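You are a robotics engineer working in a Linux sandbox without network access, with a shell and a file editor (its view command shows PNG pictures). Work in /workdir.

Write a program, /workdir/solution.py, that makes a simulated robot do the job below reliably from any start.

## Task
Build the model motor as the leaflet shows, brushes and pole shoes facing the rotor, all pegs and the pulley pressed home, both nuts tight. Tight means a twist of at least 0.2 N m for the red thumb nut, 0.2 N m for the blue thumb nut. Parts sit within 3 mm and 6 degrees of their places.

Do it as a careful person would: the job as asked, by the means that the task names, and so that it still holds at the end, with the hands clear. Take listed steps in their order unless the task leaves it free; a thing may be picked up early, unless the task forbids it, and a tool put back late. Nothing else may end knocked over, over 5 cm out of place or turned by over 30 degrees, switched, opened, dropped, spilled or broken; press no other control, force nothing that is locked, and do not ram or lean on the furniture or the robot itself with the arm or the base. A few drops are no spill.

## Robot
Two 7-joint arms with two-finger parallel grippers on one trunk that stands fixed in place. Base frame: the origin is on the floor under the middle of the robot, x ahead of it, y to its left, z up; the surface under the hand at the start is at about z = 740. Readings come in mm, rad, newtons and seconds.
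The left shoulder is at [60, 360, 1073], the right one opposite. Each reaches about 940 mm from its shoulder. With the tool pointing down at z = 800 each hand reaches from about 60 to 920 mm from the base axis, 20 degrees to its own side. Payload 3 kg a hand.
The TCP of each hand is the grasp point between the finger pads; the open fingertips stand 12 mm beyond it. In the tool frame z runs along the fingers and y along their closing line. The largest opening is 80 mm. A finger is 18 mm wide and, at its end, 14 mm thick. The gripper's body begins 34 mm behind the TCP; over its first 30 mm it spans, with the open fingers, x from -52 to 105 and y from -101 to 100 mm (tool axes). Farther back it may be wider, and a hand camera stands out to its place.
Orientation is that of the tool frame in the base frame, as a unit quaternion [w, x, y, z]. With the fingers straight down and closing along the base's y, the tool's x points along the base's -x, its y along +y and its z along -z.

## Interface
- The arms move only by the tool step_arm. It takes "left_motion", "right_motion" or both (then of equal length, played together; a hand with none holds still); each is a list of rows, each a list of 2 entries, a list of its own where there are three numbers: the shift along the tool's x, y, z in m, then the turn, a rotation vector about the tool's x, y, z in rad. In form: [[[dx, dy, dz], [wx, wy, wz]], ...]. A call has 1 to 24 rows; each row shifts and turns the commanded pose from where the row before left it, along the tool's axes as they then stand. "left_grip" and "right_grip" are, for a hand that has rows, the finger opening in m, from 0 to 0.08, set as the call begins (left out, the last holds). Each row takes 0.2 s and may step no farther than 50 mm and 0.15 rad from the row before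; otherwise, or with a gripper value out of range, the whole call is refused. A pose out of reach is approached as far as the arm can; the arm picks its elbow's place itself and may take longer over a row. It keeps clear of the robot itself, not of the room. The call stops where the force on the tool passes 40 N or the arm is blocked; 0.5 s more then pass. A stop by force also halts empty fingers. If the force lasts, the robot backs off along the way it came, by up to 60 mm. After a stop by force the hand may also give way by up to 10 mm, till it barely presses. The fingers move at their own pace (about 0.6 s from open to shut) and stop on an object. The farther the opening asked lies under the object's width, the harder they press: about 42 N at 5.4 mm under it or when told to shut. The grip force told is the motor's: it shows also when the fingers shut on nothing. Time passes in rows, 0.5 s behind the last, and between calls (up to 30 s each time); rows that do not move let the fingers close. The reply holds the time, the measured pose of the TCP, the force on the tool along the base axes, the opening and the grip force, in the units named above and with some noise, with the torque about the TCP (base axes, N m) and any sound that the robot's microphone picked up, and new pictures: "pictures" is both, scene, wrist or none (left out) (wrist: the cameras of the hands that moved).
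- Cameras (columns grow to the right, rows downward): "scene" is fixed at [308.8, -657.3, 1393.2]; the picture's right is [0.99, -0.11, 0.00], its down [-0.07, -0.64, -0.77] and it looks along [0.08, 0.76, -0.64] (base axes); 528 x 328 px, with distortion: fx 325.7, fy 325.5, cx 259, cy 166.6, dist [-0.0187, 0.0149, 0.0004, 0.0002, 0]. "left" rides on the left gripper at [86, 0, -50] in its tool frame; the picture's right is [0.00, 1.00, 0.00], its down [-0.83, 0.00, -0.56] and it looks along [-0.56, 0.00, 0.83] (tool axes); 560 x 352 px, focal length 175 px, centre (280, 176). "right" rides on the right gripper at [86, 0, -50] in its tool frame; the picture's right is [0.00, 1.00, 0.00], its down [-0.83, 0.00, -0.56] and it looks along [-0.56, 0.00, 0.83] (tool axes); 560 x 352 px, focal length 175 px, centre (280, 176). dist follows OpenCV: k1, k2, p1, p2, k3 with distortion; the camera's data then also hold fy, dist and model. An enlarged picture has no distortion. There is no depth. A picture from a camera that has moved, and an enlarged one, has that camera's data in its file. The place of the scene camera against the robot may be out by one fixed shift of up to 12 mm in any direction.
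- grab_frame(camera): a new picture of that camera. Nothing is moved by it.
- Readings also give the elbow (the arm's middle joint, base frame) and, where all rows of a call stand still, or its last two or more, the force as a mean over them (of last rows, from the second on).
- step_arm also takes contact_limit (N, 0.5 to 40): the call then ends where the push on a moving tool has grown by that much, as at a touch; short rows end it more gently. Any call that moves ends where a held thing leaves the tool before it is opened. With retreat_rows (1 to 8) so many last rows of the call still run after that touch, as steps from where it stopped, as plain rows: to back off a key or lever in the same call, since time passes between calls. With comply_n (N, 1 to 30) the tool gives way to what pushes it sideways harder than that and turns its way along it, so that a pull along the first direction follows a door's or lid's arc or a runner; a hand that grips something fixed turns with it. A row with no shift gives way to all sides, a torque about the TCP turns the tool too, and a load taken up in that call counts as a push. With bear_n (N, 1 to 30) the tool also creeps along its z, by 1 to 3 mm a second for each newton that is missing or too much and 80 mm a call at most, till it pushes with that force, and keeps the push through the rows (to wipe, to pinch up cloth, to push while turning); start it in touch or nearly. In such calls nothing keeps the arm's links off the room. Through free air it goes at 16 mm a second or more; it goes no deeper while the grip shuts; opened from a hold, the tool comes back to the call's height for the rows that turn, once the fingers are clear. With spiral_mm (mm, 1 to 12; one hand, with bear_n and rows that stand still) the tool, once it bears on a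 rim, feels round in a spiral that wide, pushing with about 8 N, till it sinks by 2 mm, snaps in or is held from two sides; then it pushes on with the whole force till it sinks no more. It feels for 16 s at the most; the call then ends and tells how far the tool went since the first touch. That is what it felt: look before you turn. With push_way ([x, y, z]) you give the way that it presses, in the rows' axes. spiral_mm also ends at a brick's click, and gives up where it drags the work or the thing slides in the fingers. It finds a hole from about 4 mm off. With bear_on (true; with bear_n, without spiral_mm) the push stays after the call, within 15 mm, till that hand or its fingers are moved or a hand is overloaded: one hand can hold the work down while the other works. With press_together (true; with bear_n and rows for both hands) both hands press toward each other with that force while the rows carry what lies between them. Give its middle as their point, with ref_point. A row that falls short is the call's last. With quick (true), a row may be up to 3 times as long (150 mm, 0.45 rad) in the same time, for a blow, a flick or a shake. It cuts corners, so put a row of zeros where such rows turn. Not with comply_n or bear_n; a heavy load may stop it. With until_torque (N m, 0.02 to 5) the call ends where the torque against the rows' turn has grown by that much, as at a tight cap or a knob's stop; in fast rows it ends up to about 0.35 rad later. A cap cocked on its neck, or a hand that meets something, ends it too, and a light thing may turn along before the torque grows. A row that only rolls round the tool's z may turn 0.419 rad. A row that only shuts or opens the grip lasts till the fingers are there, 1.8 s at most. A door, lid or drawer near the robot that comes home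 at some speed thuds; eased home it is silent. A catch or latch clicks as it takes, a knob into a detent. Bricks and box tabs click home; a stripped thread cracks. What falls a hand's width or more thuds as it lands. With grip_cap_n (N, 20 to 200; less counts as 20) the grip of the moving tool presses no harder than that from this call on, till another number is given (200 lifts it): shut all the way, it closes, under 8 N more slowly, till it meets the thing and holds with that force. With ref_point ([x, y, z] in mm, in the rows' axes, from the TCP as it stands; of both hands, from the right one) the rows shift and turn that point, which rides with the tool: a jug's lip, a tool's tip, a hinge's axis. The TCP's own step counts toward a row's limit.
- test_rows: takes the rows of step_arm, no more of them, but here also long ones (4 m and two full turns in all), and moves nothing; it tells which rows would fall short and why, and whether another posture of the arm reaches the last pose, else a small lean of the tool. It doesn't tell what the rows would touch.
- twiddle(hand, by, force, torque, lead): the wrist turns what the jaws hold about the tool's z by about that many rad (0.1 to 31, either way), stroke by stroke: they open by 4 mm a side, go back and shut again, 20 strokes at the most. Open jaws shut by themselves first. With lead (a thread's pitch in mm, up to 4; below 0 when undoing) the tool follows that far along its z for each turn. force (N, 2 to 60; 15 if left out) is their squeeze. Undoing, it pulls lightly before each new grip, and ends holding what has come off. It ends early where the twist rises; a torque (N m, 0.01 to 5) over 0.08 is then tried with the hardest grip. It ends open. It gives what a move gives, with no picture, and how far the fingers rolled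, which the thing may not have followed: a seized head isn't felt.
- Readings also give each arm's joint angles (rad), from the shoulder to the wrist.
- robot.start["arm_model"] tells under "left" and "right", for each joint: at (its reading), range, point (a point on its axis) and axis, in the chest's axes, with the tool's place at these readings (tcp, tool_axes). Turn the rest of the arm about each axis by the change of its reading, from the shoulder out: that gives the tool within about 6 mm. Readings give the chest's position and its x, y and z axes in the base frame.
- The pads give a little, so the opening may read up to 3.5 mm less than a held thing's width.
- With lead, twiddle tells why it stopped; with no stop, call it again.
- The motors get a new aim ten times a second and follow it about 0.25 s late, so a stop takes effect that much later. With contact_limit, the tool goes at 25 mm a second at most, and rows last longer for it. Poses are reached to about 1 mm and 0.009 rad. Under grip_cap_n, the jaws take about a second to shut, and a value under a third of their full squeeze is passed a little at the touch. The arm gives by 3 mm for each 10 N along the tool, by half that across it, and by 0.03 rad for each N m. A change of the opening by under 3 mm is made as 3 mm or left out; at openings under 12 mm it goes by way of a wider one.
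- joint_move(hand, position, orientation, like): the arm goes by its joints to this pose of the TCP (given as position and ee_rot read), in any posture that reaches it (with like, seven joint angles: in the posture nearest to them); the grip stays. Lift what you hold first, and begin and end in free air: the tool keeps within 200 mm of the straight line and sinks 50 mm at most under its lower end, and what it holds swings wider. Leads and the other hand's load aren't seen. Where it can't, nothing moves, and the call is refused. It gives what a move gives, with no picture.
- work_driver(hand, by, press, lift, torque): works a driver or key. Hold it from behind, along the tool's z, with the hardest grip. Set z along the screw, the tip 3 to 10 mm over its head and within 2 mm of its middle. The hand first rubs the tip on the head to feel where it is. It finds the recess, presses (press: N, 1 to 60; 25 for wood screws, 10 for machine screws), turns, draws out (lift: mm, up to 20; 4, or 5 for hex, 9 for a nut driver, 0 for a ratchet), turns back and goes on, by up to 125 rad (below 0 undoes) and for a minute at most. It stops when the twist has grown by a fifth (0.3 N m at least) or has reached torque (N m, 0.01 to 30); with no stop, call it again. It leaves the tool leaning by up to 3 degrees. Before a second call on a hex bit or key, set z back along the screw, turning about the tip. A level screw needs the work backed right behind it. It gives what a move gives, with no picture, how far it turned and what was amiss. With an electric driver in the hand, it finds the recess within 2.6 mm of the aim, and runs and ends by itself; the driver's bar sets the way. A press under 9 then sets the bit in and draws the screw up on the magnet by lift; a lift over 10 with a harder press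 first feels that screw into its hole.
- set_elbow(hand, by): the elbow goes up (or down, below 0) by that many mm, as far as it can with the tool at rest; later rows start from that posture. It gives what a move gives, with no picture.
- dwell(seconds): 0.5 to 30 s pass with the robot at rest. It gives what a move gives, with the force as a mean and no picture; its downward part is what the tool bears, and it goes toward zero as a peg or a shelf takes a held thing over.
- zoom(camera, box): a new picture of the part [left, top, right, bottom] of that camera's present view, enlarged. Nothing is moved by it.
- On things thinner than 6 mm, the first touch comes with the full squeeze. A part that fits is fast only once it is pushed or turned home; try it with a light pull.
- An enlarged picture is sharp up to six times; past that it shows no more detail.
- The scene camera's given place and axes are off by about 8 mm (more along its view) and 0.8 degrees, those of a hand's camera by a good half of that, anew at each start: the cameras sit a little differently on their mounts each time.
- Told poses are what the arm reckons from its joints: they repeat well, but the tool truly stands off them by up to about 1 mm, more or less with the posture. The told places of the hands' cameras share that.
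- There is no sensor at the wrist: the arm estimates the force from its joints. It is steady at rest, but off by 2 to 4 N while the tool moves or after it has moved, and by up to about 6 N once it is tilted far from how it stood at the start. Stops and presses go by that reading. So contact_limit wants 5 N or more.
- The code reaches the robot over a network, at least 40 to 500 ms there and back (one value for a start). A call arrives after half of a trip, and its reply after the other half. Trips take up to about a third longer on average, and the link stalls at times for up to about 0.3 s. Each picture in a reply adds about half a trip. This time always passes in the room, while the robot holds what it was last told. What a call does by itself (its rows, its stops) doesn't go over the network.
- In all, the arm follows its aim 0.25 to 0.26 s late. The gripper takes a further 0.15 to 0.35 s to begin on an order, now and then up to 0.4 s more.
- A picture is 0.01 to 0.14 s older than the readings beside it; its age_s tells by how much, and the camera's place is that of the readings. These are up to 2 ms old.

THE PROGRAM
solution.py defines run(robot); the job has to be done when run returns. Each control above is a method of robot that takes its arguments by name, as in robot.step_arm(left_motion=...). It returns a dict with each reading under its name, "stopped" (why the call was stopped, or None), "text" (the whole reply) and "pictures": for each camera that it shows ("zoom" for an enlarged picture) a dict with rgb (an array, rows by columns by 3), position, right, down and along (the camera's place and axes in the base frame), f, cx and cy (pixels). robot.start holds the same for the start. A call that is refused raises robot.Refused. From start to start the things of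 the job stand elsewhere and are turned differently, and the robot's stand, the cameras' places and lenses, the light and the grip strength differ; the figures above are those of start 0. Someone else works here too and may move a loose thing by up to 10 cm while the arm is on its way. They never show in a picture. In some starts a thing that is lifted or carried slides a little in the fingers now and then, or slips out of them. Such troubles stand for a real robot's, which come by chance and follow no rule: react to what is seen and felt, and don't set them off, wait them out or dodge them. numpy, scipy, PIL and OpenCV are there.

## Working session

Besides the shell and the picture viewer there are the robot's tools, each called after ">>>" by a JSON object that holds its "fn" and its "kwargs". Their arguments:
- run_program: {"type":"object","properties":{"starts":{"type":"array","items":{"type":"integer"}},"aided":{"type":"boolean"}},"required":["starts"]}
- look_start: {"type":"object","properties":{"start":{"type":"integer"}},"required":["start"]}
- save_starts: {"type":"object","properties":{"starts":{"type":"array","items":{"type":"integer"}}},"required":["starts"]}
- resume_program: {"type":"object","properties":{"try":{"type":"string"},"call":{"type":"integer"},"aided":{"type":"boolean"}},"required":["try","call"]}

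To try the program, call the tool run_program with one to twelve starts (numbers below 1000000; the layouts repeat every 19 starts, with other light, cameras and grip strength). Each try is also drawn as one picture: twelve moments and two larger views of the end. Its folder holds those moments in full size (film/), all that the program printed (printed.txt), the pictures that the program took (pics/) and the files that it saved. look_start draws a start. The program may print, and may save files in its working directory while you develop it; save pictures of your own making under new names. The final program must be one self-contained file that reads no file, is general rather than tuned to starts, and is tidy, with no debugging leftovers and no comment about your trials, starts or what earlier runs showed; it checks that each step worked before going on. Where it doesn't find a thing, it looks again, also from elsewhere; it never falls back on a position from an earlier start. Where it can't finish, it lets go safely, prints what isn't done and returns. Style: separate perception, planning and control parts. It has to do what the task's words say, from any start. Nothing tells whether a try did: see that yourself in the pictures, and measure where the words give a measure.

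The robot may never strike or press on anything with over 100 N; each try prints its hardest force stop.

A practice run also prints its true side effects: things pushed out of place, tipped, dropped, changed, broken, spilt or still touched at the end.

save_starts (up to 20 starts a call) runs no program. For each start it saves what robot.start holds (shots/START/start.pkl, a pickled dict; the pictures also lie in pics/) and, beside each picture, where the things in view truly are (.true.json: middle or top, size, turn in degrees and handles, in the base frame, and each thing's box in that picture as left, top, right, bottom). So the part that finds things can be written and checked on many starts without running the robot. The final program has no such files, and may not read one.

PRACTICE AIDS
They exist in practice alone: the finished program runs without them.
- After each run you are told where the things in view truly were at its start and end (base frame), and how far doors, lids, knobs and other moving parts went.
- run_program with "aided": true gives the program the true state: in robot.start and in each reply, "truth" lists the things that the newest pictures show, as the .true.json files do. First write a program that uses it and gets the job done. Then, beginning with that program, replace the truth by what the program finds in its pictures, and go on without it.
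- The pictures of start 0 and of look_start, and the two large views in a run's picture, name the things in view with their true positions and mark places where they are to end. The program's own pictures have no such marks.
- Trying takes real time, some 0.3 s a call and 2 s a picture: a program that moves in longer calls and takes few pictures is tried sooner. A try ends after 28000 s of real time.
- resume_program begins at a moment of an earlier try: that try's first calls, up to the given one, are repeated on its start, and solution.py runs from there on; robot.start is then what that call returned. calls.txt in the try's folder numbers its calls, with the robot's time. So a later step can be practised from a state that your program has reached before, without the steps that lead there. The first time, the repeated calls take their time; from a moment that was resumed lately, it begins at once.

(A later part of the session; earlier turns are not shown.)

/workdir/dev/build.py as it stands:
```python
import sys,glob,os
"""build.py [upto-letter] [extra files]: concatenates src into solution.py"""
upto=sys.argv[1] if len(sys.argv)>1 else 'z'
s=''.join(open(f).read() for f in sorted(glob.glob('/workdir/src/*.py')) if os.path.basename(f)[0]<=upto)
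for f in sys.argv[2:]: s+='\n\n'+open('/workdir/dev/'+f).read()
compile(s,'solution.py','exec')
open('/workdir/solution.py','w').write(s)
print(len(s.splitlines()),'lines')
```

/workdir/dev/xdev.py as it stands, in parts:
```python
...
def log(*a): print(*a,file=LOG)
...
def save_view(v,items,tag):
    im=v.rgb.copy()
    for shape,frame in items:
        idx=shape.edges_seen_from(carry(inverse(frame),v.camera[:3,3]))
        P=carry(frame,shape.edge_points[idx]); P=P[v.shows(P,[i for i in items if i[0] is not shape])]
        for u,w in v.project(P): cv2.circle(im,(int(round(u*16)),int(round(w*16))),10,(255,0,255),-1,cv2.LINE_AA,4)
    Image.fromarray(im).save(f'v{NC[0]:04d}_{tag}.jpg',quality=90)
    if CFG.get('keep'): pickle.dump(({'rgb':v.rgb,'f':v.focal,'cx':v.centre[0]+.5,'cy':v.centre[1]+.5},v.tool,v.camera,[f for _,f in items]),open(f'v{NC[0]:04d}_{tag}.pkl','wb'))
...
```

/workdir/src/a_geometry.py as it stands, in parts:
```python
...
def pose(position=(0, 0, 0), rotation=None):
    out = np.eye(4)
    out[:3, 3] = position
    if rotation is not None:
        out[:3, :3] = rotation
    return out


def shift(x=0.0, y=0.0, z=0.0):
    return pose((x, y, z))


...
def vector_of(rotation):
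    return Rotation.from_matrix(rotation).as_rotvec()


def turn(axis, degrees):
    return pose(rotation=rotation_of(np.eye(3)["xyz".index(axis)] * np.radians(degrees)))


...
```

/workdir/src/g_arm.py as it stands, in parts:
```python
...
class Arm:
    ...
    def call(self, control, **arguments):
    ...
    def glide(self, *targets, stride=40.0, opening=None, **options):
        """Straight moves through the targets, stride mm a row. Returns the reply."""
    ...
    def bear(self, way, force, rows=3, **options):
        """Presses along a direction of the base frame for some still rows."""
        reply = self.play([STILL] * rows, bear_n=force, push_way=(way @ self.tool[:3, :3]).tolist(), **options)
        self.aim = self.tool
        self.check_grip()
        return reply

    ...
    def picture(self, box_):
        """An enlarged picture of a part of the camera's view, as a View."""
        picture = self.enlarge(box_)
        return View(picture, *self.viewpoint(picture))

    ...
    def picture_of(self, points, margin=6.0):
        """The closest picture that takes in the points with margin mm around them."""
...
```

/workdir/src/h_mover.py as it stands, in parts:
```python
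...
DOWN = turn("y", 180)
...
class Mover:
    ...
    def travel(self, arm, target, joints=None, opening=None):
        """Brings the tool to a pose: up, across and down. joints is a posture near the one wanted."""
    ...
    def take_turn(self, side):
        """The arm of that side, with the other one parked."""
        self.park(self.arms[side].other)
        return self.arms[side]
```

```bash
cd /workdir; grep -n "^==" runs/017_start0/log.txt; W=190 dev/lg 017_start0 'surveyed' '== 0'
```

```text
1:== surveyed call 91
34:== 0 black post call 141
76:== 1 white post call 188
121:== 2 rotor call 238
148:== 3 black cap call 268
194:== 4 white cap call 319
242:== 5 pulley call 371
401:== end 535 110.629963528
== surveyed call 91
 92 128.8 join r  [ 450.2 -640.5 1010.7] F [ 0.9 -0.2 -1.5] w 80.0 
 93 132.2 join l  [605.1  41.7 849.2] F [ 0.2  0.5 -0.6] w 80.0 
 94 134.8 step l left_grip=0.024 [605.1  41.8 849.3] F [ 0.3  0.8 -0.6] w 23.8 
  look 96 True sup 0.63/233 [ 0.5 -0.  -0.1][ 0.4 -0.1  0.2]
 97 137.9 step l  [607.2  46.4 804. ] F [-0.6  0.4 -0.6] w 23.8 
  look 99 True sup 0.67/174 [-0.1 -0.1 -0.2][-0.1  0.  -0. ]
 100 142.3 step l contact_limi=7.0 [609.3  52.5 764.8] F [ 0.6  0.6 -0.6] w 23.8 
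 101 143.6 step l left_grip=0.0 [609.2  52.6 764.6] F [ 0.4  1.  -0.2] w 15.2 
 102 145.2 step l contact_limi=16 [609.1  52.3 776.2] F [-0.7  1.  -5.7] w 15.2 
 103 146.8 step l  [609.6  52.3 810.1] F [-0.9  0.6 -6.9] w 15.2 
  load 105 slid=False sup 0.73/95 [ 0. -0.  0.][-0.1 -0.   0. ]
  laying blue pole shoe 0s l w15.8 tcp[ 0. -3. 72.] tilt9 str0.0 at[ 482. -161.  785.]
 106 149.7 step l  [609.   52.5 839.6] F [ 0.3  1.3 -6.1] w 15.2 
 107 154.4 join l  [ 482.1 -161.   854.5] F [-0.5  0.5 -4.4] w 15.2 
 108 157.6 step l contact_limi=7.0 [ 482.1 -161.1  800. ] F [-1.   0.7 -4.3] w 15.2 
 109 160.1 step l contact_limi=7.0 [ 482.5 -161.8  784.7] F [-1.3  0.6 -0.1] w 15.2 
 110 162.7 step l left_grip=0.024 [ 482.5 -161.8  784.8] F [-1.7  0.4 -0.2] w 24.2 
 111 164.5 step l  [ 487.1 -156.3  826.8] F [-1.   1.3 -1.9] w 24.2 
  look 113 True sup 0.69/177 [-0.3 -0.1 -0.1][0.1 0.1 0.1]
  dragging bridge 1s ('l w56 tcp[ 0. -1. 22.] tilt0 str0.0 at[668. 112. 762.]', '[-30.3  17.5   0. ][-0. -0. -0.]')
 114 172.8 join l  [668.  112.2 846.8] F [-1.9  0.  -2.1] w 24.2 
 115 174.3 step l left_grip=0.056 [668.  112.  846.8] F [-1.6  0.1 -2.3] w 56.2 
  look 117 True sup 0.91/253 [ 0.5  0.4 -0.6][ 0.   0.4 -0. ]
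 118 177.5 step l  [668.5 112.1 802. ] F [-1.3  0.9 -1.4] w 56.2 
  look 120 False sup 0.06/251 [0. 0. 0.][0. 0. 0.]
!! the bridge has moved
 121 181.5 join l  [ 697.4  203.1 1002.4] F [ 1.2  0.3 -1.3] w 56.2 
!! the left arm has no free way
 128 186.2 join l  [ 697.4  203.  1002.4] F [ 1.3  0.3 -1.2] w 56.2 
!! the left arm has no free way
 135 190.9 join l  [ 697.4  203.  1002.4] F [ 1.5  0.4 -1.4] w 56.2 
!! the left arm has no free way
```

View /workdir/runs/017_start0/film.png

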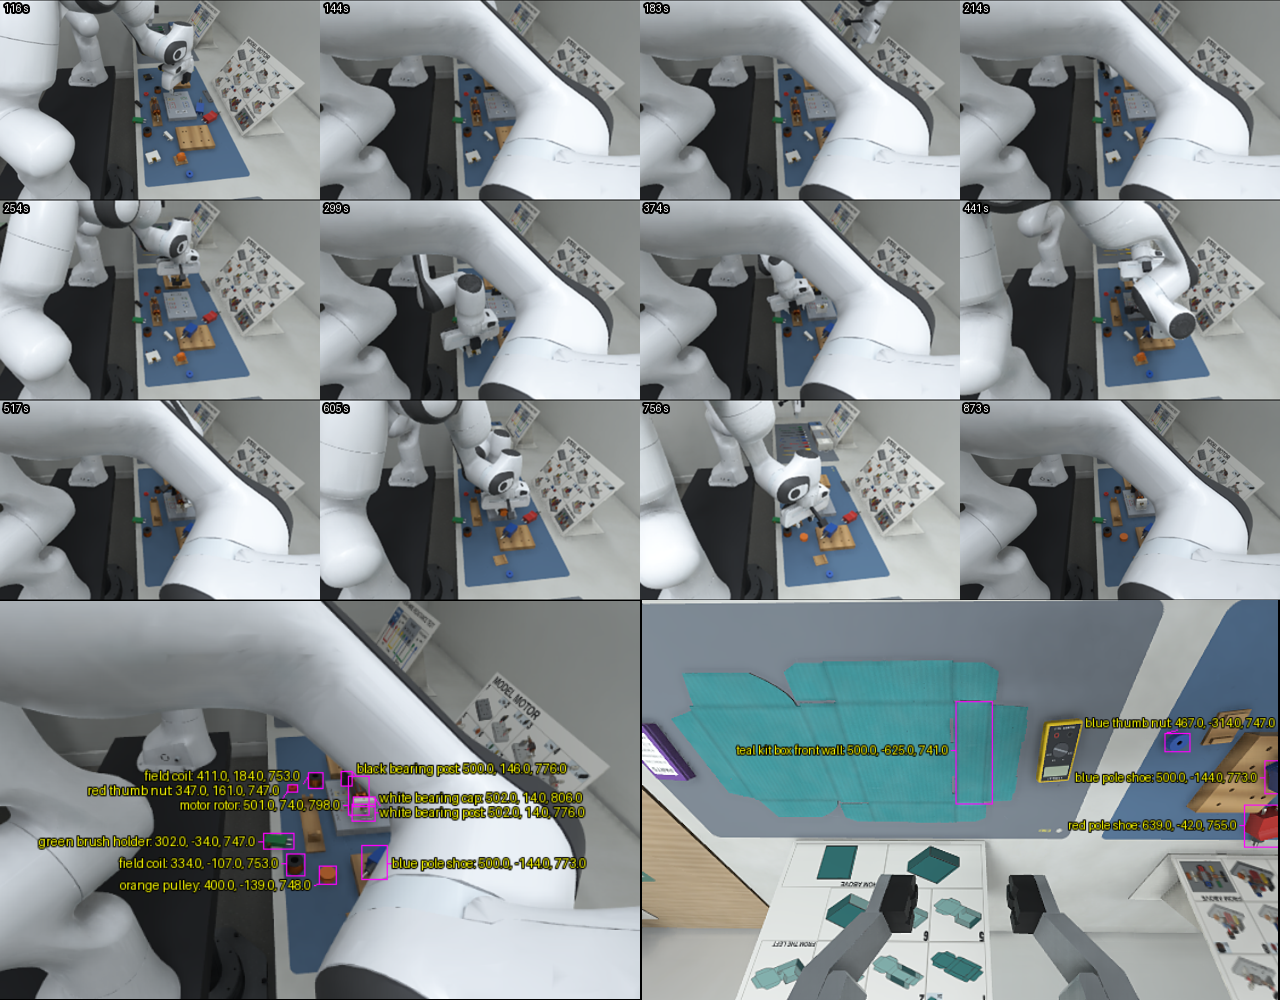

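```bash
cd /workdir; W=170 dev/lg 017_start0 '== 4' '== 5' | tail -14;  W=170 dev/lg 017_start0 '== 5' 'NONE' | head -62
```

```text
 355 541.2 join l  [ 450.   640.2 1010.3] F [ 0.5  0.5 -1.7] w 21.8 
 356 543.5 join r  [500.7  -9.8 870.3] F [-0.4  0.5 -0.4] w 48.0 
  load 358 slid=False sup 0.84/90 [-0.  -0.1 -0.1][ 0. -0. -0.]
  motor 359 True sup 0.80/664 [-0.4 -0.   0.3][-0.1  0.1 -0. ] [500.3   50.17 762.44]
 360 548.4 step r contact_limi=7.0 [499.9  -9.  829.9] F [-0.7  2.4 -0.8] w 48.0 
  load 362 slid=False sup 0.85/90 [ 0.1 -0.  -0.1][ 0.1 -0.  -0. ]
  motor 363 True sup 0.82/360 [-0.2  0.   0.2][-0.  0.  0.] [500.25  50.37 762.61]
 364 552.9 step r contact_limi=14 [500.7  -9.9 820.7] F [-3.9 -1.7  9.8] w 48.0 
 365 555.1 step r  [500.4  -9.7 818.3] F [-4.  -3.  23.9] w 48.0 
 366 556.5 step r  [500.7  -9.4 814.4] F [-6.3 -3.2 24.3] w 48.0  heard: snap
 367 558.1 step r  [500.7  -9.4 814.3] F [-0.6 -1.4  0.4] w 48.0 
 368 559.5 step r right_grip=0.056 [500.5  -9.  814.4] F [0.1 1.3 0. ] w 56.2 
 369 561.3 step r  [499.9 -29.1 849. ] F [ 0.5  1.7 -1.1] w 56.2 
  seat 371 proud=-0.07 sup 0.82 base [-0.2 -0.  -0.1][-0. -0. -0.] felt [0.3 0.6 0.1]
== 5 pulley call 371
  picking pulley 2s r w34 tcp[0. 0. 4.] tilt0 str0.0 at[ 450. -250.  766.]
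 372 568.0 join r  [ 449.7 -249.9  850.3] F [-0.1  1.1 -1.7] w 56.2 
 373 569.4 step r right_grip=0.042 [ 450.  -249.6  850.3] F [-0.1  1.2 -1.7] w 42.1 
  look 375 True sup 0.76/153 [0.  0.1 0.2][0. 0. 0.]
 376 572.5 step r  [ 449.8 -248.9  806.2] F [ 0.3  0.9 -0.9] w 42.1 
  look 378 True sup 0.80/139 [-0.  -0.1  0.1][ 0.  0. -0.]
 379 576.9 step r contact_limi=7.0 [ 449.7 -249.4  765.6] F [ 1.1  1.1 -2. ] w 42.1 
 380 578.8 step r right_grip=0.0 [ 449.7 -249.5  765.5] F [ 1.2  1.1 -2. ] w 33.1 
 381 580.3 step r contact_limi=16 [ 450.1 -249.7  777.6] F [ 0.5  1.7 -3.1] w 33.1 
 382 581.9 step r  [ 449.6 -249.2  810.5] F [ 0.   1.6 -3.4] w 33.1 
  load 384 slid=False sup 0.93/119 [ 0.1 -0.   0. ][-0.   0.2 -0. ]
  placing pulley 0s r w34 tcp[-0. -0.  3.] tilt1 str0.0 at[500. -31. 801.]
 385 585.0 step r  [ 449.5 -249.7  840.5] F [ 1.   1.7 -1.9] w 33.1 
 386 586.8 join r  [500.7 -48.8 841.2] F [ 0.5  1.4 -1. ] w 33.1 
  load 388 slid=False sup 0.94/119 [-0.  0.  0.][-0. -0. -0.]
  motor 389 True sup 0.72/347 [0.8 0.1 0. ][0. 0. 0.] [500.28  49.78 762.62]
 390 592.3 join l  [500.4 123.7 853.6] F [ 0.9  0.9 -1.8] w 21.8 
 391 593.9 step l left_grip=0.056 [500.3 123.6 853.5] F [ 0.6  0.6 -1.7] w 56.2 
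  motor 393 True sup 0.76/377 [-0.5 -0.2 -0.3][ 0.  -0.  -0.1] [500.    50.31 762.39]
 394 598.8 step l contact_limi=7.0 [500.2 124.  803.2] F [-1.  -0.6 -0.4] w 56.2 
 395 600.7 step l left_grip=0.0 [500.2 124.  803.4] F [-1.2 -0.4  0.1] w 48.0 
 396 603.3 step r contact_limi=7.0 [499.9 -49.7 801. ] F [-1.1  0.  -0.8] w 33.1 
  load 398 slid=False sup 0.91/119 [ 0. -0. -0.][-0.  0.  0.]
  motor 399 True sup 0.58/300 [0.8 0.4 0.2][0.  0.  0.1] [500.36  49.48 762.61]
 400 607.9 step r contact_limi=14 [500.9 -42.2 800.7] F [ -1.9 -10.7   0.9] w 33.1 
 401 610.7 step r  [502.  -36.9 800.3] F [ -1.7 -33.    3.3] w 33.1 
 402 612.4 step r  [502.2 -35.2 800.2] F [-0.2  0.9 -1.2] w 33.1 row 4: the force on the tool passed its limit at 43 N
 403 616.7 step r  [503.2 -27.6 800. ] F [ 0.7 -0.6 -1.8] w 33.1 row 16: the force on the tool passed its limit at 41 N
 404 618.5 step r  [502.8 -21.7 800.2] F [  1.  -33.7   3.5] w 33.1 
 405 619.9 step r  [502.8 -19.6 800.4] F [-0.9 -2.2 -1.4] w 33.1 row 1: the force on the tool passed its limit at 40 N
 406 620.9 step r  [501.5 -19.6 801.4] F [ 2.1 -0.8 -1.9] w 33.1 
 407 622.6 step r right_grip=0.042 [501.2 -19.4 801.5] F [ 1.3  0.6 -1.5] w 42.1 
 408 624.5 step r  [501.  -19.8 840.7] F [-0.4  1.2 -1.7] w 42.1 
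 409 625.9 step l left_grip=0.062 [500.7 148.1 803.9] F [-0.4 -0.5 -0.8] w 62.0 
 410 627.5 step l  [501.5 147.1 864.1] F [ 0.4  0.7 -1.4] w 62.0 
  seat 412 proud=None sup 0.11 base [-10.9   1.2  -0. ][ 0. -0.  1.] felt [-12.8   1.    0.3]
!! the pulley is not on its seat
 413 632.9 join l  [ 449.   640.  1009.8] F [-0.2  0.9 -0.3] w 62.0 
 414 634.1 step r  [501.1 -19.9 871.2] F [ 0.5  1.  -2.2] w 42.1 
 415 637.1 join r  [ 538.9   70.8 1003. ] F [-0.6 -0.1 -2.4] w 42.1 
 422 642.4 join r  [ 589.  -110.5 1002.7] F [ 0.4  0.5 -2.5] w 42.1 
  find motor 0.80 (array([501.,  72., 779.]), array([-0., -0.,  1.]))
  find bridge 0.51 (array([446.,  83., 803.]), array([-0.58,  0.81,  0.13]))
  find pulley 0.50 (array([497., -77., 748.]), array([ 1., -0.,  0.]))
  find bridge 0.51 (array([446.,  83., 803.]), array([-0.58,  0.81,  0.13]))
  find pulley 0.50 (array([497., -77., 748.]), array([ 1., -0.,  0.]))
  picking pulley 3s None
  picking pulley 3s None
  picking pulley 2s None
 429 669.3 join r  [497.8 -77.  843.7] F [ 0.7  1.  -2. ] w 42.1 
 430 670.3 step r right_grip=0.042 [497.9 -77.1 843.6] F [ 0.8  0.9 -2.1] w 42.1 
  look 432 True sup 0.86/124 [ 0.4 -0.1  0.4][ 0.3 -0.   0.6]
 433 673.5 step r  [497.3 -76.9 798.6] F [-0.4  1.1 -0.8] w 42.1 
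  look 435 True sup 0.89/103 [-0. -0.  0.][0.1 0.  0.9]
 436 677.8 step r contact_limi=7.0 [497.4 -76.8 759.2] F [-1.   0.7 -1. ] w 42.1 
 437 679.7 step r right_grip=0.0 [497.3 -76.8 759.3] F [-1.   0.6 -1. ] w 32.8 
 438 681.3 step r contact_limi=16 [497.4 -76.5 771.3] F [ 2.2  1.5 -1.9] w 32.8 
 439 683.0 step r  [498.1 -77.5 804. ] F [ 0.   2.1 -2.3] w 32.8 
  load 441 slid=False sup 0.81/155 [-0.  -0.  -0.1][-0.   0.3 -0. ]
  laying pulley 0s r w34 tcp[11.  0.  0.] tilt0 str0.0 at[ 400. -140.  759.]
 442 685.9 step r  [497.9 -77.4 834.4] F [ 0.6  0.1 -1.4] w 32.8 
```

```bash
cd /workdir; cat dev/tile.py; grep -n "def tile" -A12 dev/common.py; sed -n '/def bore_is/,$p' src/c_vision.py; cd runs/017_start0; ls v03[789]*.jpg v04[0-4]*.jpg
```

```text
import sys
from PIL import Image
out,nc=sys.argv[1],int(sys.argv[2]); fs=sys.argv[3:]
ims=[Image.open(f).convert('RGB') for f in fs]
w=max(i.size[0] for i in ims);h=max(i.size[1] for i in ims)
M=Image.new('RGB',(w*nc,h*((len(ims)+nc-1)//nc)))
for i,im in enumerate(ims): M.paste(im,((i%nc)*w,(i//nc)*h))
M.save(out)
12:def tile(ims,nc,out):
13-    w=max(i.shape[1] for i in ims);h=max(i.shape[0] for i in ims)
14-    M=np.zeros((h*((len(ims)+nc-1)//nc),w*nc,3),np.uint8)
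15-    for i,im in enumerate(ims): M[(i//nc)*h:(i//nc)*h+im.shape[0],(i%nc)*w:(i%nc)*w+im.shape[1]]=im if im.ndim==3 else im[...,None]
16-    Image.fromarray(M).save(out)
17-def overlay(view,items,S,scale=1,col=(255,0,255)):
18-    im=cv2.resize(view.rgb,None,fx=scale,fy=scale,interpolation=cv2.INTER_CUBIC).copy()
19-    for shape,frame in items:
20-        idx=shape.edges_seen_from(S['carry'](S['inverse'](frame),view.camera[:3,3]))
21-        P=S['carry'](frame,shape.edge_points[idx]); P=P[view.shows(P)]
22-        for u,v in (view.project(P)+.5)*scale-.5:
23-            cv2.circle(im,(int(round(u*16)),int(round(v*16))),int(8*scale),col,-1,cv2.LINE_AA,4)
24-    return im
def bore_is_as_thought(view, frame):
    """Whether the pulley's face in view is bored or plain as its pose says; the bore shows dark."""
    face = np.sign(carry(inverse(frame), view.camera[:3, 3])[0])
    around = np.array([twin[:3, 1] for twin in round_about("x")])
    middle, rim = (sample(view.smooth, view.project(carry(frame, 8 * face * X + np.vstack([r * around for r in radii]))))
                   .sum(axis=-1) for radii in ((1, 2, 3), (8, 11)))
    return (middle.mean() < 0.75 * np.median(rim)) == (face < 0)
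v0371_seat.jpg
v0375_look.jpg
v0378_look.jpg
v0384_load.jpg
v0388_load.jpg
v0389_motor.jpg
v0393_motor.jpg
v0398_load.jpg
v0399_motor.jpg
v0412_seat.jpg
v0432_look.jpg
v0435_look.jpg
v0441_load.jpg
v0449_look.jpg
```

```bash
cd /workdir/runs/017_start0; python3 ../../dev/tile.py /workdir/tmp/a.png 2 v0378_look.jpg v0398_load.jpg v0399_motor.jpg v0412_seat.jpg v0435_look.jpg v0441_load.jpg
```

```text
(no output)
```

View /workdir/tmp/a.png

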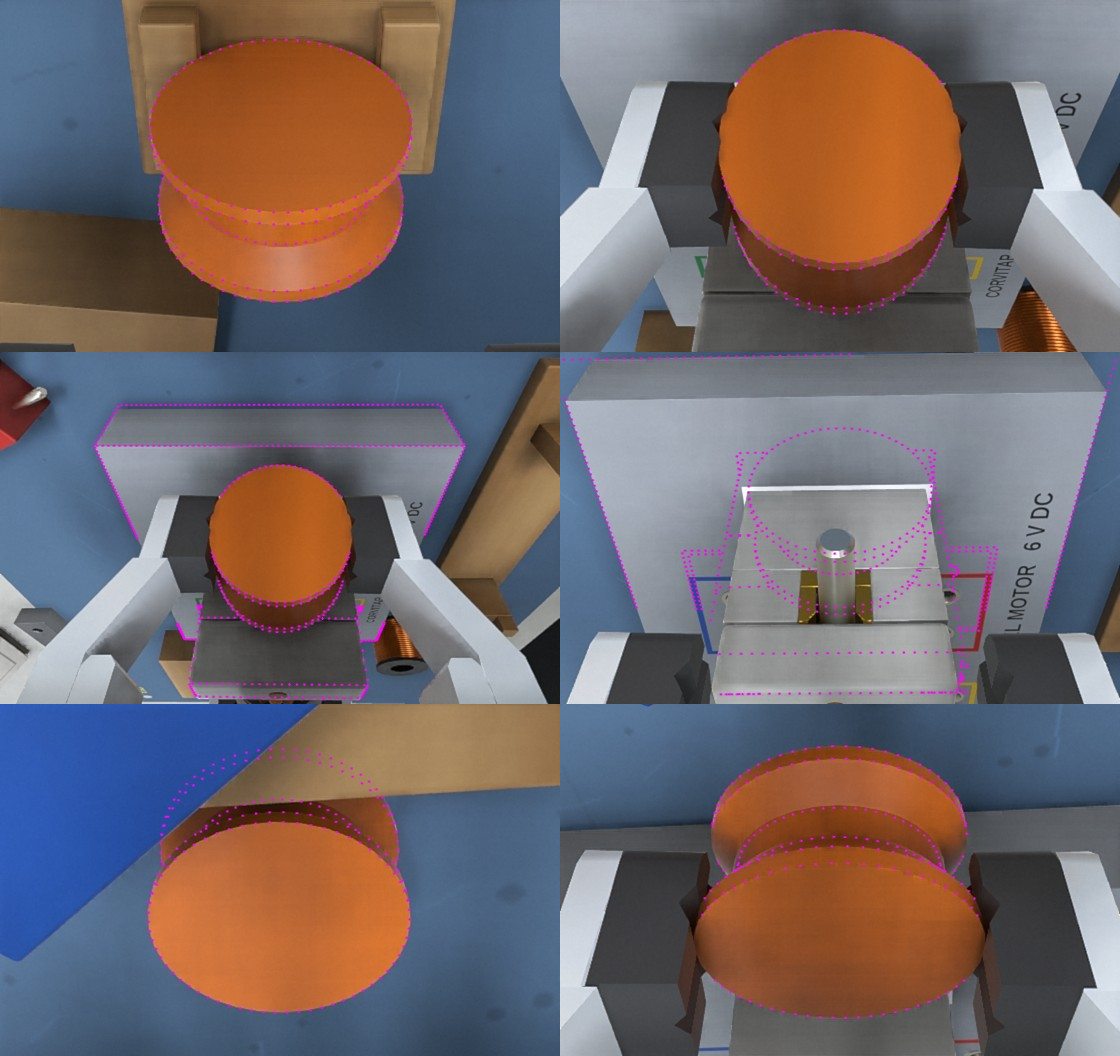

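```bash
cd /workdir; cat > dev/h1.py <<'E'
def _run():
    arm=job.mover.take_turn('right'); p=job.scene.parts[5]; log(p.frame)
    for yaw in (-90,90,60):
        att=turn('z',yaw)@DOWN
        tool=pose(p.middle+(0,0,45))@att
        job.mover.travel(arm,tool)
        v=arm.picture_of(p.corners,12); save_view(v,[],'pul')
job.run=_run
E
echo "dict(attempts=2,resume='017_start0/ck5',hook='h1.py')" > dev/cfg.txt; python3 dev/build.py z xdev.py; head -5 runs/017_start0/calls.txt; wc -l runs/017_start0/calls.txt
```

```text
2593 lines
1 2.7 s joint_move
2 6.0 s joint_move
3 7.3 s dwell
4 7.6 s grab_frame
5 8.0 s zoom
535 runs/017_start0/calls.txt
```

>>> {"fn": "resume_program", "kwargs": {"try": "017_start0", "call": 371}}

```text
start 0: the program ran to its end; ended at 585 s after 12 calls; force stops 1, the hardest at 40 N; side effects: none; picture: runs/018_start0/film.png
truly, at the start (base frame, mm): motor rotor middle [383.0, 22.0, 770.0], turned -179.0 degrees; field coil middle [411.0, 184.0, 753.0], turned -107.0 degrees; field coil middle [334.0, -107.0, 753.0], turned 161.0 degrees; steel bridge middle [667.0, 113.0, 745.0], turned -175.0 degrees; black bearing post middle [372.0, 328.0, 747.0], turned 15.0 degrees; white bearing post middle [344.0, -222.0, 747.0], turned 105.0 degrees; black bearing cap middle [308.0, 90.0, 747.0], turned 36.0 degrees; white bearing cap middle [416.0, -135.0, 747.0], turned -151.0 degrees; orange pulley middle [450.0, -249.0, 762.0], turned -173.0 degrees; yellow brush holder middle [475.0, 409.0, 747.0], turned 35.0 degrees; green brush holder middle [302.0, -34.0, 747.0], turned -156.0 degrees; red pole shoe middle [639.0, -42.0, 755.0], turned 118.0 degrees; blue pole shoe middle [600.0, 28.0, 753.0], turned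 161.0 degrees; red thumb nut middle [347.0, 161.0, 747.0], turned -115.0 degrees; blue thumb nut middle [467.0, -314.0, 747.0], turned -96.0 degrees; motor parts holder middle [525.0, -155.0, 750.0], turned -90.0 degrees
truly, at the end (base frame, mm): motor rotor middle [500.0, 51.0, 798.0], turned -180.0 degrees; field coil middle [411.0, 184.0, 753.0], turned -107.0 degrees; field coil middle [334.0, -107.0, 753.0], turned 161.0 degrees; steel bridge middle [681.0, 202.0, 745.0], turned -176.0 degrees; black bearing post middle [500.0, 124.0, 776.0], turned 90.0 degrees; white bearing post middle [500.0, -8.0, 776.0], turned 90.0 degrees; black bearing cap middle [500.0, 124.0, 806.0], turned -90.0 degrees; orange pulley middle [450.0, -249.0, 762.0], turned -173.0 degrees; yellow brush holder middle [475.0, 409.0, 747.0], turned 35.0 degrees; green brush holder middle [302.0, -34.0, 747.0], turned -156.0 degrees; red pole shoe middle [639.0, -42.0, 755.0], turned 118.0 degrees; blue pole shoe middle [500.0, -144.0, 773.0], turned -45.0 degrees; red thumb nut middle [347.0, 161.0, 747.0], turned -115.0 degrees; blue thumb nut middle [467.0, -314.0, 747.0], turned -96.0 degrees; pulley rest middle [448.0, -250.0, 745.0], turned -83.0 degrees; motor parts holder middle [525.0, -155.0, 750.0], turned -90.0 degrees
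truly, parts that move: teal kit box front wall turns from 90 (shut) to 0 (open) degrees: -0 at the start, -0 to -0 on the way, -0 at the end
```

```bash
cd /workdir/runs/018_start0; cat log.txt | cut -c1-200; python3 ../../dev/tile.py /workdir/tmp/a.png 2 v*pul.jpg
```

```text
[[   0.12    0.99   -0.    449.84]
 [  -0.99    0.12    0.   -249.55]
 [   0.     -0.      1.    762.09]
 [   0.      0.      0.      1.  ]]
 373 570.8 join r  [ 450.1 -249.5  837.2] F [ 0.6 -0.5 -0.9] w 56.2 
 374 571.9 step r  [ 450.  -249.6  806.9] F [1.6 0.3 0.4] w 56.2 
 377 578.4 join r  [ 450.1 -249.4  836.9] F [-0.1  0.2 -2.2] w 56.2 
 378 579.6 step r  [ 450.  -249.3  806.8] F [ 0.5  1.7 -0.6] w 56.2 
 381 583.1 join r  [ 450.1 -249.6  806.9] F [0.5 0.4 0.1] w 56.2 
== end 383 1.22934651
```

View /workdir/tmp/a.png

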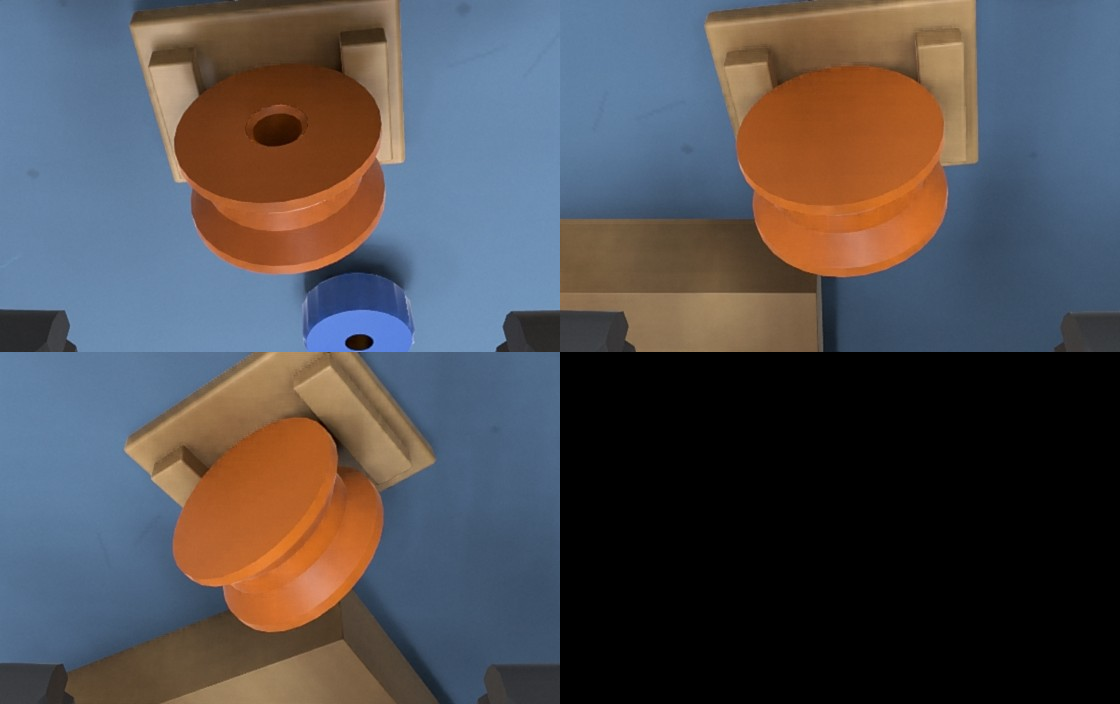

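```bash
cd /workdir; cat > dev/h1.py <<'E'
def _run():
    R,L=job.mover.arms['right'],job.mover.arms['left']; R.aim=R.tool; a0=R.aim
    def show(t): log('   ',t,'R',R.tool[:3,3],R.force,R.moment,'L',L.tool[:3,3],L.force,L.moment,'rot',np.degrees(vector_of(R.tool[:3,:3]@a0[:3,:3].T)))
    show('0')
    for d in (3,5,7,9,11,14,17,20,23,26):
        R.glide(shift(y=d)@a0,stride=1); R.call('dwell',seconds=.5); show(d)
        if d in (7,20):
            R.settled=True; v=R.picture([170,70,390,210]); save_view(v,[],'pul'); L.settled=True; v=L.picture([200,170,420,310]); save_view(v,[],'pul')
job.run=_run
E
echo "dict(attempts=2,resume='017_start0/ck5',hook='h1.py',call=399)" > dev/cfg.txt; python3 dev/build.py z xdev.py
```

```text
2593 lines
```

>>> {"fn": "resume_program", "kwargs": {"try": "017_start0", "call": 399}}

```text
start 0: the program ran to its end; ended at 638 s after 25 calls; force stops 0; side effects: mo black post is still touched; mo black cap is still touched; mo pulley is still touched; picture: runs/019_start0/film.png
truly, at the start (base frame, mm): motor rotor middle [383.0, 22.0, 770.0], turned -179.0 degrees; field coil middle [411.0, 184.0, 753.0], turned -107.0 degrees; field coil middle [334.0, -107.0, 753.0], turned 161.0 degrees; steel bridge middle [667.0, 113.0, 745.0], turned -175.0 degrees; black bearing post middle [372.0, 328.0, 747.0], turned 15.0 degrees; white bearing post middle [344.0, -222.0, 747.0], turned 105.0 degrees; black bearing cap middle [308.0, 90.0, 747.0], turned 36.0 degrees; white bearing cap middle [416.0, -135.0, 747.0], turned -151.0 degrees; orange pulley middle [450.0, -249.0, 762.0], turned -173.0 degrees; yellow brush holder middle [475.0, 409.0, 747.0], turned 35.0 degrees; green brush holder middle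 [302.0, -34.0, 747.0], turned -156.0 degrees; red pole shoe middle [639.0, -42.0, 755.0], turned 118.0 degrees; blue pole shoe middle [600.0, 28.0, 753.0], turned 161.0 degrees; red thumb nut middle [347.0, 161.0, 747.0], turned -115.0 degrees; blue thumb nut middle [467.0, -314.0, 747.0], turned -96.0 degrees; motor parts holder middle [525.0, -155.0, 750.0], turned -90.0 degrees
truly, at the end (base frame, mm): motor rotor middle [501.0, 56.0, 798.0], turned -180.0 degrees; field coil middle [411.0, 184.0, 753.0], turned -107.0 degrees; field coil middle [334.0, -107.0, 753.0], turned 161.0 degrees; steel bridge middle [681.0, 202.0, 745.0], turned -176.0 degrees; black bearing post middle [500.0, 128.0, 776.0], turned 90.0 degrees; white bearing post middle [501.0, -4.0, 776.0], turned 90.0 degrees; black bearing cap middle [500.0, 129.0, 806.0], turned -90.0 degrees; white bearing cap middle [501.0, -4.0, 806.0], turned 90.0 degrees; orange pulley middle [501.0, -37.0, 797.0], turned -179.0 degrees; yellow brush holder middle [475.0, 409.0, 747.0], turned 35.0 degrees; green brush holder middle [302.0, -34.0, 747.0], turned -156.0 degrees; red pole shoe middle [639.0, -42.0, 755.0], turned 118.0 degrees; blue pole shoe middle [500.0, -144.0, 773.0], turned -45.0 degrees; red thumb nut middle [347.0, 161.0, 747.0], turned -115.0 degrees; blue thumb nut middle [467.0, -314.0, 747.0], turned -96.0 degrees; motor base middle [500.0, 54.0, 751.0], turned -90.0 degrees
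```

```bash
cd /workdir/runs/019_start0; grep -v " step " log.txt | cut -c1-220; grep -E "heard|row" log.txt; python3 ../../dev/tile.py /workdir/tmp/a.png 2 v*pul.jpg
```

```text
    0 R [500.  -49.8 801.1] [-1.  -0.1 -0.8] [ 0.14 -0.16  0.  ] L [500.2 124.  803.5] [-1.  -0.2 -0.2] [-0.14 -0.25  0.01] rot [0. 0. 0.]
    3 R [500.2 -46.5 801. ] [-0.4 -0.4 -1.1] [ 0.11 -0.13 -0.03] L [500.2 124.  803.5] [-1.1 -0.6  0. ] [-0.11 -0.23 -0.01] rot [0. 0. 0.]
    5 R [499.7 -45.1 801. ] [ 0.5 -0.3 -2.1] [ 0.09 -0.1  -0.01] L [500.2 124.  803.5] [-0.7 -0.2 -0.1] [-0.11 -0.21  0.02] rot [0. 0. 0.]
    7 R [500.1 -42.6 801.1] [ 0.5 -0.1 -2.7] [ 0.02 -0.09 -0.08] L [500.2 124.  803.5] [-1.  -0.2 -0.2] [-0.14 -0.27  0.  ] rot [0. 0. 0.]
    9 R [499.9 -42.4 801. ] [ 0.8 -4.5 -2. ] [ 0.03 -0.08 -0.07] L [500.3 124.2 803.5] [-0.8  1.3 -0.1] [-0.18 -0.24  0.01] rot [0.   0.16 0.  ]
    11 R [500.1 -42.1 801. ] [-0.4 -9.8 -0.8] [ 0.12 -0.13 -0.02] L [500.3 124.5 803.5] [-0.7  2.1 -0.1] [-0.27 -0.15  0.01] rot [-0.24  0.24 -0.16]
    14 R [500.4 -41.6 800.8] [ -0.7 -13.8   0. ] [ 0.13 -0.14 -0.01] L [500.4 125.2 803.7] [-0.5  3.8  0.5] [-0.26 -0.12 -0.02] rot [-0.24  0.41 -0.16]
    17 R [500.7 -40.9 800.8] [ -2.  -20.3   0.6] [ 0.13 -0.14  0.01] L [500.5 125.9 803.6] [-0.7  5.8  0.9] [-0.2  -0.11  0.  ] rot [-0.32  0.49 -0.32]
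    20 R [500.6 -40.3 800.8] [ -0.8 -23.8   1.1] [ 0.15 -0.14  0.01] L [500.6 126.4 803.9] [-1.   7.7  1.2] [-0.21 -0.1   0.03] rot [-0.32  0.49 -0.48]
    23 R [500.9 -38.9 800.6] [ -1.6 -28.    1.8] [ 0.12 -0.08  0.05] L [500.3 127.6 803.9] [-1.2 11.5  2.2] [-0.14  0.18  0.02] rot [-0.4   0.57 -0.48]
    26 R [501.2 -37.8 800.8] [ -3.5 -32.7   2.8] [ 0.2  -0.13  0.07] L [500.2 129.  803.7] [-2.3 14.6  2.1] [-0.17 -0.25 -0.01] rot [-0.57  0.57 -0.48]
== end 424 1.111297759
```

View /workdir/tmp/a.png

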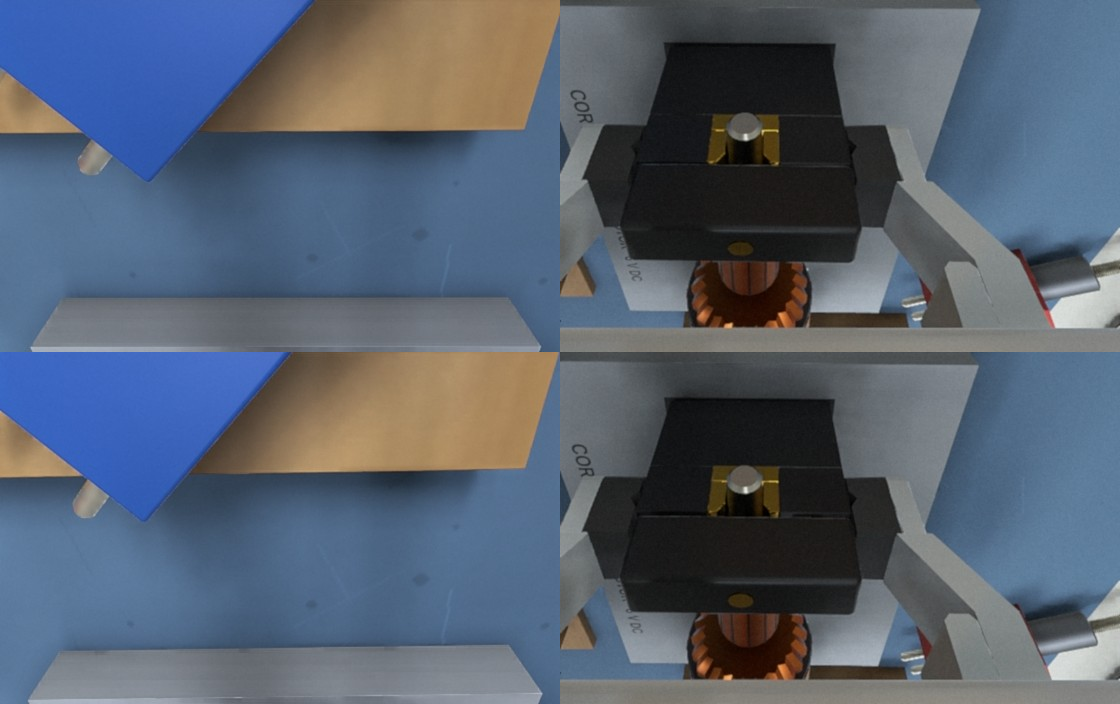

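```bash
cd /workdir; cat > dev/h1.py <<'E'
def _run():
    R,L=job.mover.arms['right'],job.mover.arms['left']; R.aim=R.tool; a0=R.aim
    def show(t): log('   ',t,'R',R.tool[:3,3],R.force,'L',L.tool[:3,3],L.force)
    for dx,dz in ((0,0),(.8,0),(-.8,0),(0,.8),(0,-.8),(0,-1.6),(0,1.6),(1.6,0),(-1.6,0)):
        R.glide(shift(dx,3,dz)@a0,shift(dx,13,dz)@a0,stride=1.5); show((dx,dz))
        R.glide(shift(dx,3,dz)@a0,stride=3)
    R.glide(shift(0,7,0)@a0,stride=1.5)
    R.bear(Y,15,spiral_mm=3); show('spiral')
    R.bear(Y,30,rows=15); show('bear')
job.run=_run
E
python3 dev/build.py z xdev.py
```

```text
2593 lines
```

>>> {"fn": "resume_program", "kwargs": {"try": "017_start0", "call": 399}}

```text
start 0: the program ran to its end; ended at 655 s after 22 calls; force stops 0; side effects: mo black post is still touched; mo black cap is still touched; mo pulley is still touched; picture: runs/020_start0/film.png
truly, at the start (base frame, mm): motor rotor middle [383.0, 22.0, 770.0], turned -179.0 degrees; field coil middle [411.0, 184.0, 753.0], turned -107.0 degrees; field coil middle [334.0, -107.0, 753.0], turned 161.0 degrees; steel bridge middle [667.0, 113.0, 745.0], turned -175.0 degrees; black bearing post middle [372.0, 328.0, 747.0], turned 15.0 degrees; white bearing post middle [344.0, -222.0, 747.0], turned 105.0 degrees; black bearing cap middle [308.0, 90.0, 747.0], turned 36.0 degrees; white bearing cap middle [416.0, -135.0, 747.0], turned -151.0 degrees; orange pulley middle [450.0, -249.0, 762.0], turned -173.0 degrees; yellow brush holder middle [475.0, 409.0, 747.0], turned 35.0 degrees; green brush holder middle [302.0, -34.0, 747.0], turned -156.0 degrees; red pole shoe middle [639.0, -42.0, 755.0], turned 118.0 degrees; blue pole shoe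 middle [600.0, 28.0, 753.0], turned 161.0 degrees; red thumb nut middle [347.0, 161.0, 747.0], turned -115.0 degrees; blue thumb nut middle [467.0, -314.0, 747.0], turned -96.0 degrees; motor parts holder middle [525.0, -155.0, 750.0], turned -90.0 degrees
truly, at the end (base frame, mm): motor rotor middle [501.0, 57.0, 798.0], turned 180.0 degrees; field coil middle [411.0, 184.0, 753.0], turned -107.0 degrees; field coil middle [334.0, -107.0, 753.0], turned 161.0 degrees; steel bridge middle [681.0, 202.0, 745.0], turned -176.0 degrees; black bearing post middle [500.0, 129.0, 776.0], turned 90.0 degrees; white bearing post middle [501.0, -4.0, 775.0], turned 90.0 degrees; black bearing cap middle [500.0, 130.0, 806.0], turned -90.0 degrees; white bearing cap middle [501.0, -4.0, 806.0], turned 90.0 degrees; orange pulley middle [501.0, -26.0, 798.0], turned 178.0 degrees; green brush holder middle [302.0, -34.0, 747.0], turned -156.0 degrees; red pole shoe middle [639.0, -42.0, 755.0], turned 118.0 degrees; blue pole shoe middle [500.0, -144.0, 773.0], turned -45.0 degrees; red thumb nut middle [347.0, 161.0, 747.0], turned -115.0 degrees; blue thumb nut middle [467.0, -314.0, 747.0], turned -96.0 degrees; motor base middle [500.0, 54.0, 751.0], turned -90.0 degrees; motor parts holder middle [525.0, 255.0, 750.0], turned -90.0 degrees
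```

```bash
cd /workdir/runs/020_start0; grep -v " step " log.txt | cut -c1-220; grep -E "heard|row|bear" log.txt
```

```text
    (0, 0) R [500.  -42.  800.9] [  0.9 -12.3   1.4] L [500.4 124.6 803.4] [-0.9  1.9  0. ]
    (0.8, 0) R [500.4 -37.  801.3] [ 1.2  0.  -1.9] L [500.4 124.3 803.4] [-1.2 -0.3  0.2]
    (-0.8, 0) R [499.3 -42.9 801.4] [ -2.2 -13.6   1.4] L [500.5 124.9 803.6] [-0.7  2.5  0. ]
    (0, 0.8) R [500.1 -41.8 802.2] [  0.7 -11.    0.7] L [500.4 124.8 803.6] [-0.9  2.3  0. ]
    (0, -0.8) R [500.1 -41.9 800.4] [ 1.1 -8.6  1. ] L [500.4 124.8 803.6] [-0.8  2.4  0.2]
    (0, -1.6) R [499.9 -42.9 799.5] [ -1.2 -10.9   1.8] L [500.5 124.9 803.6] [-0.8  2.6  0. ]
    (0, 1.6) R [500.5 -42.8 803.3] [ -0.7 -10.5   0.3] L [500.5 125.  803.6] [-0.7  3.   0.2]
    (1.6, 0) R [501.8 -41.8 801. ] [-2.7 -9.1  0.1] L [500.4 124.9 803.6] [-1.   2.5 -0.1]
    (-1.6, 0) R [498.9 -42.7 801.2] [-0.5 -9.9 -0.1] L [500.5 124.9 803.6] [-1.   2.7  0.1]
    spiral R [501.  -30.6 801.5] [-0.6 -1.7 -1.1] L [500.5 125.4 803.7] [-1.   0.7 -0.8]
    bear R [501.5 -25.8 801.3] [ -3.5 -29.8   5.3] L [500.6 129.7 804. ] [-1.1 13.  -1. ]
== end 421 0.88163742
 420 650.8 step r bear_n=15 push_way=[-1.0, 0.003, 0.004] spiral_mm=3 [501.  -30.6 801.5] F [-0.6 -1.7 -1.1] w 33.1 row 3: it sank and bears again, or is held from two sides; the commanded pose is now the measured one the right tool went since the first touch: [1.0, 11.4, 0.6] heard: snap
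 421 654.7 step r bear_n=30 push_way=[-1.0, -0.003, 0.003] [501.5 -25.8 801.3] F [ -3.5 -29.8   5.3] w 33.1 
    bear R [501.5 -25.8 801.3] [ -3.5 -29.8   5.3] L [500.6 129.7 804. ] [-1.1 13.  -1. ]
```

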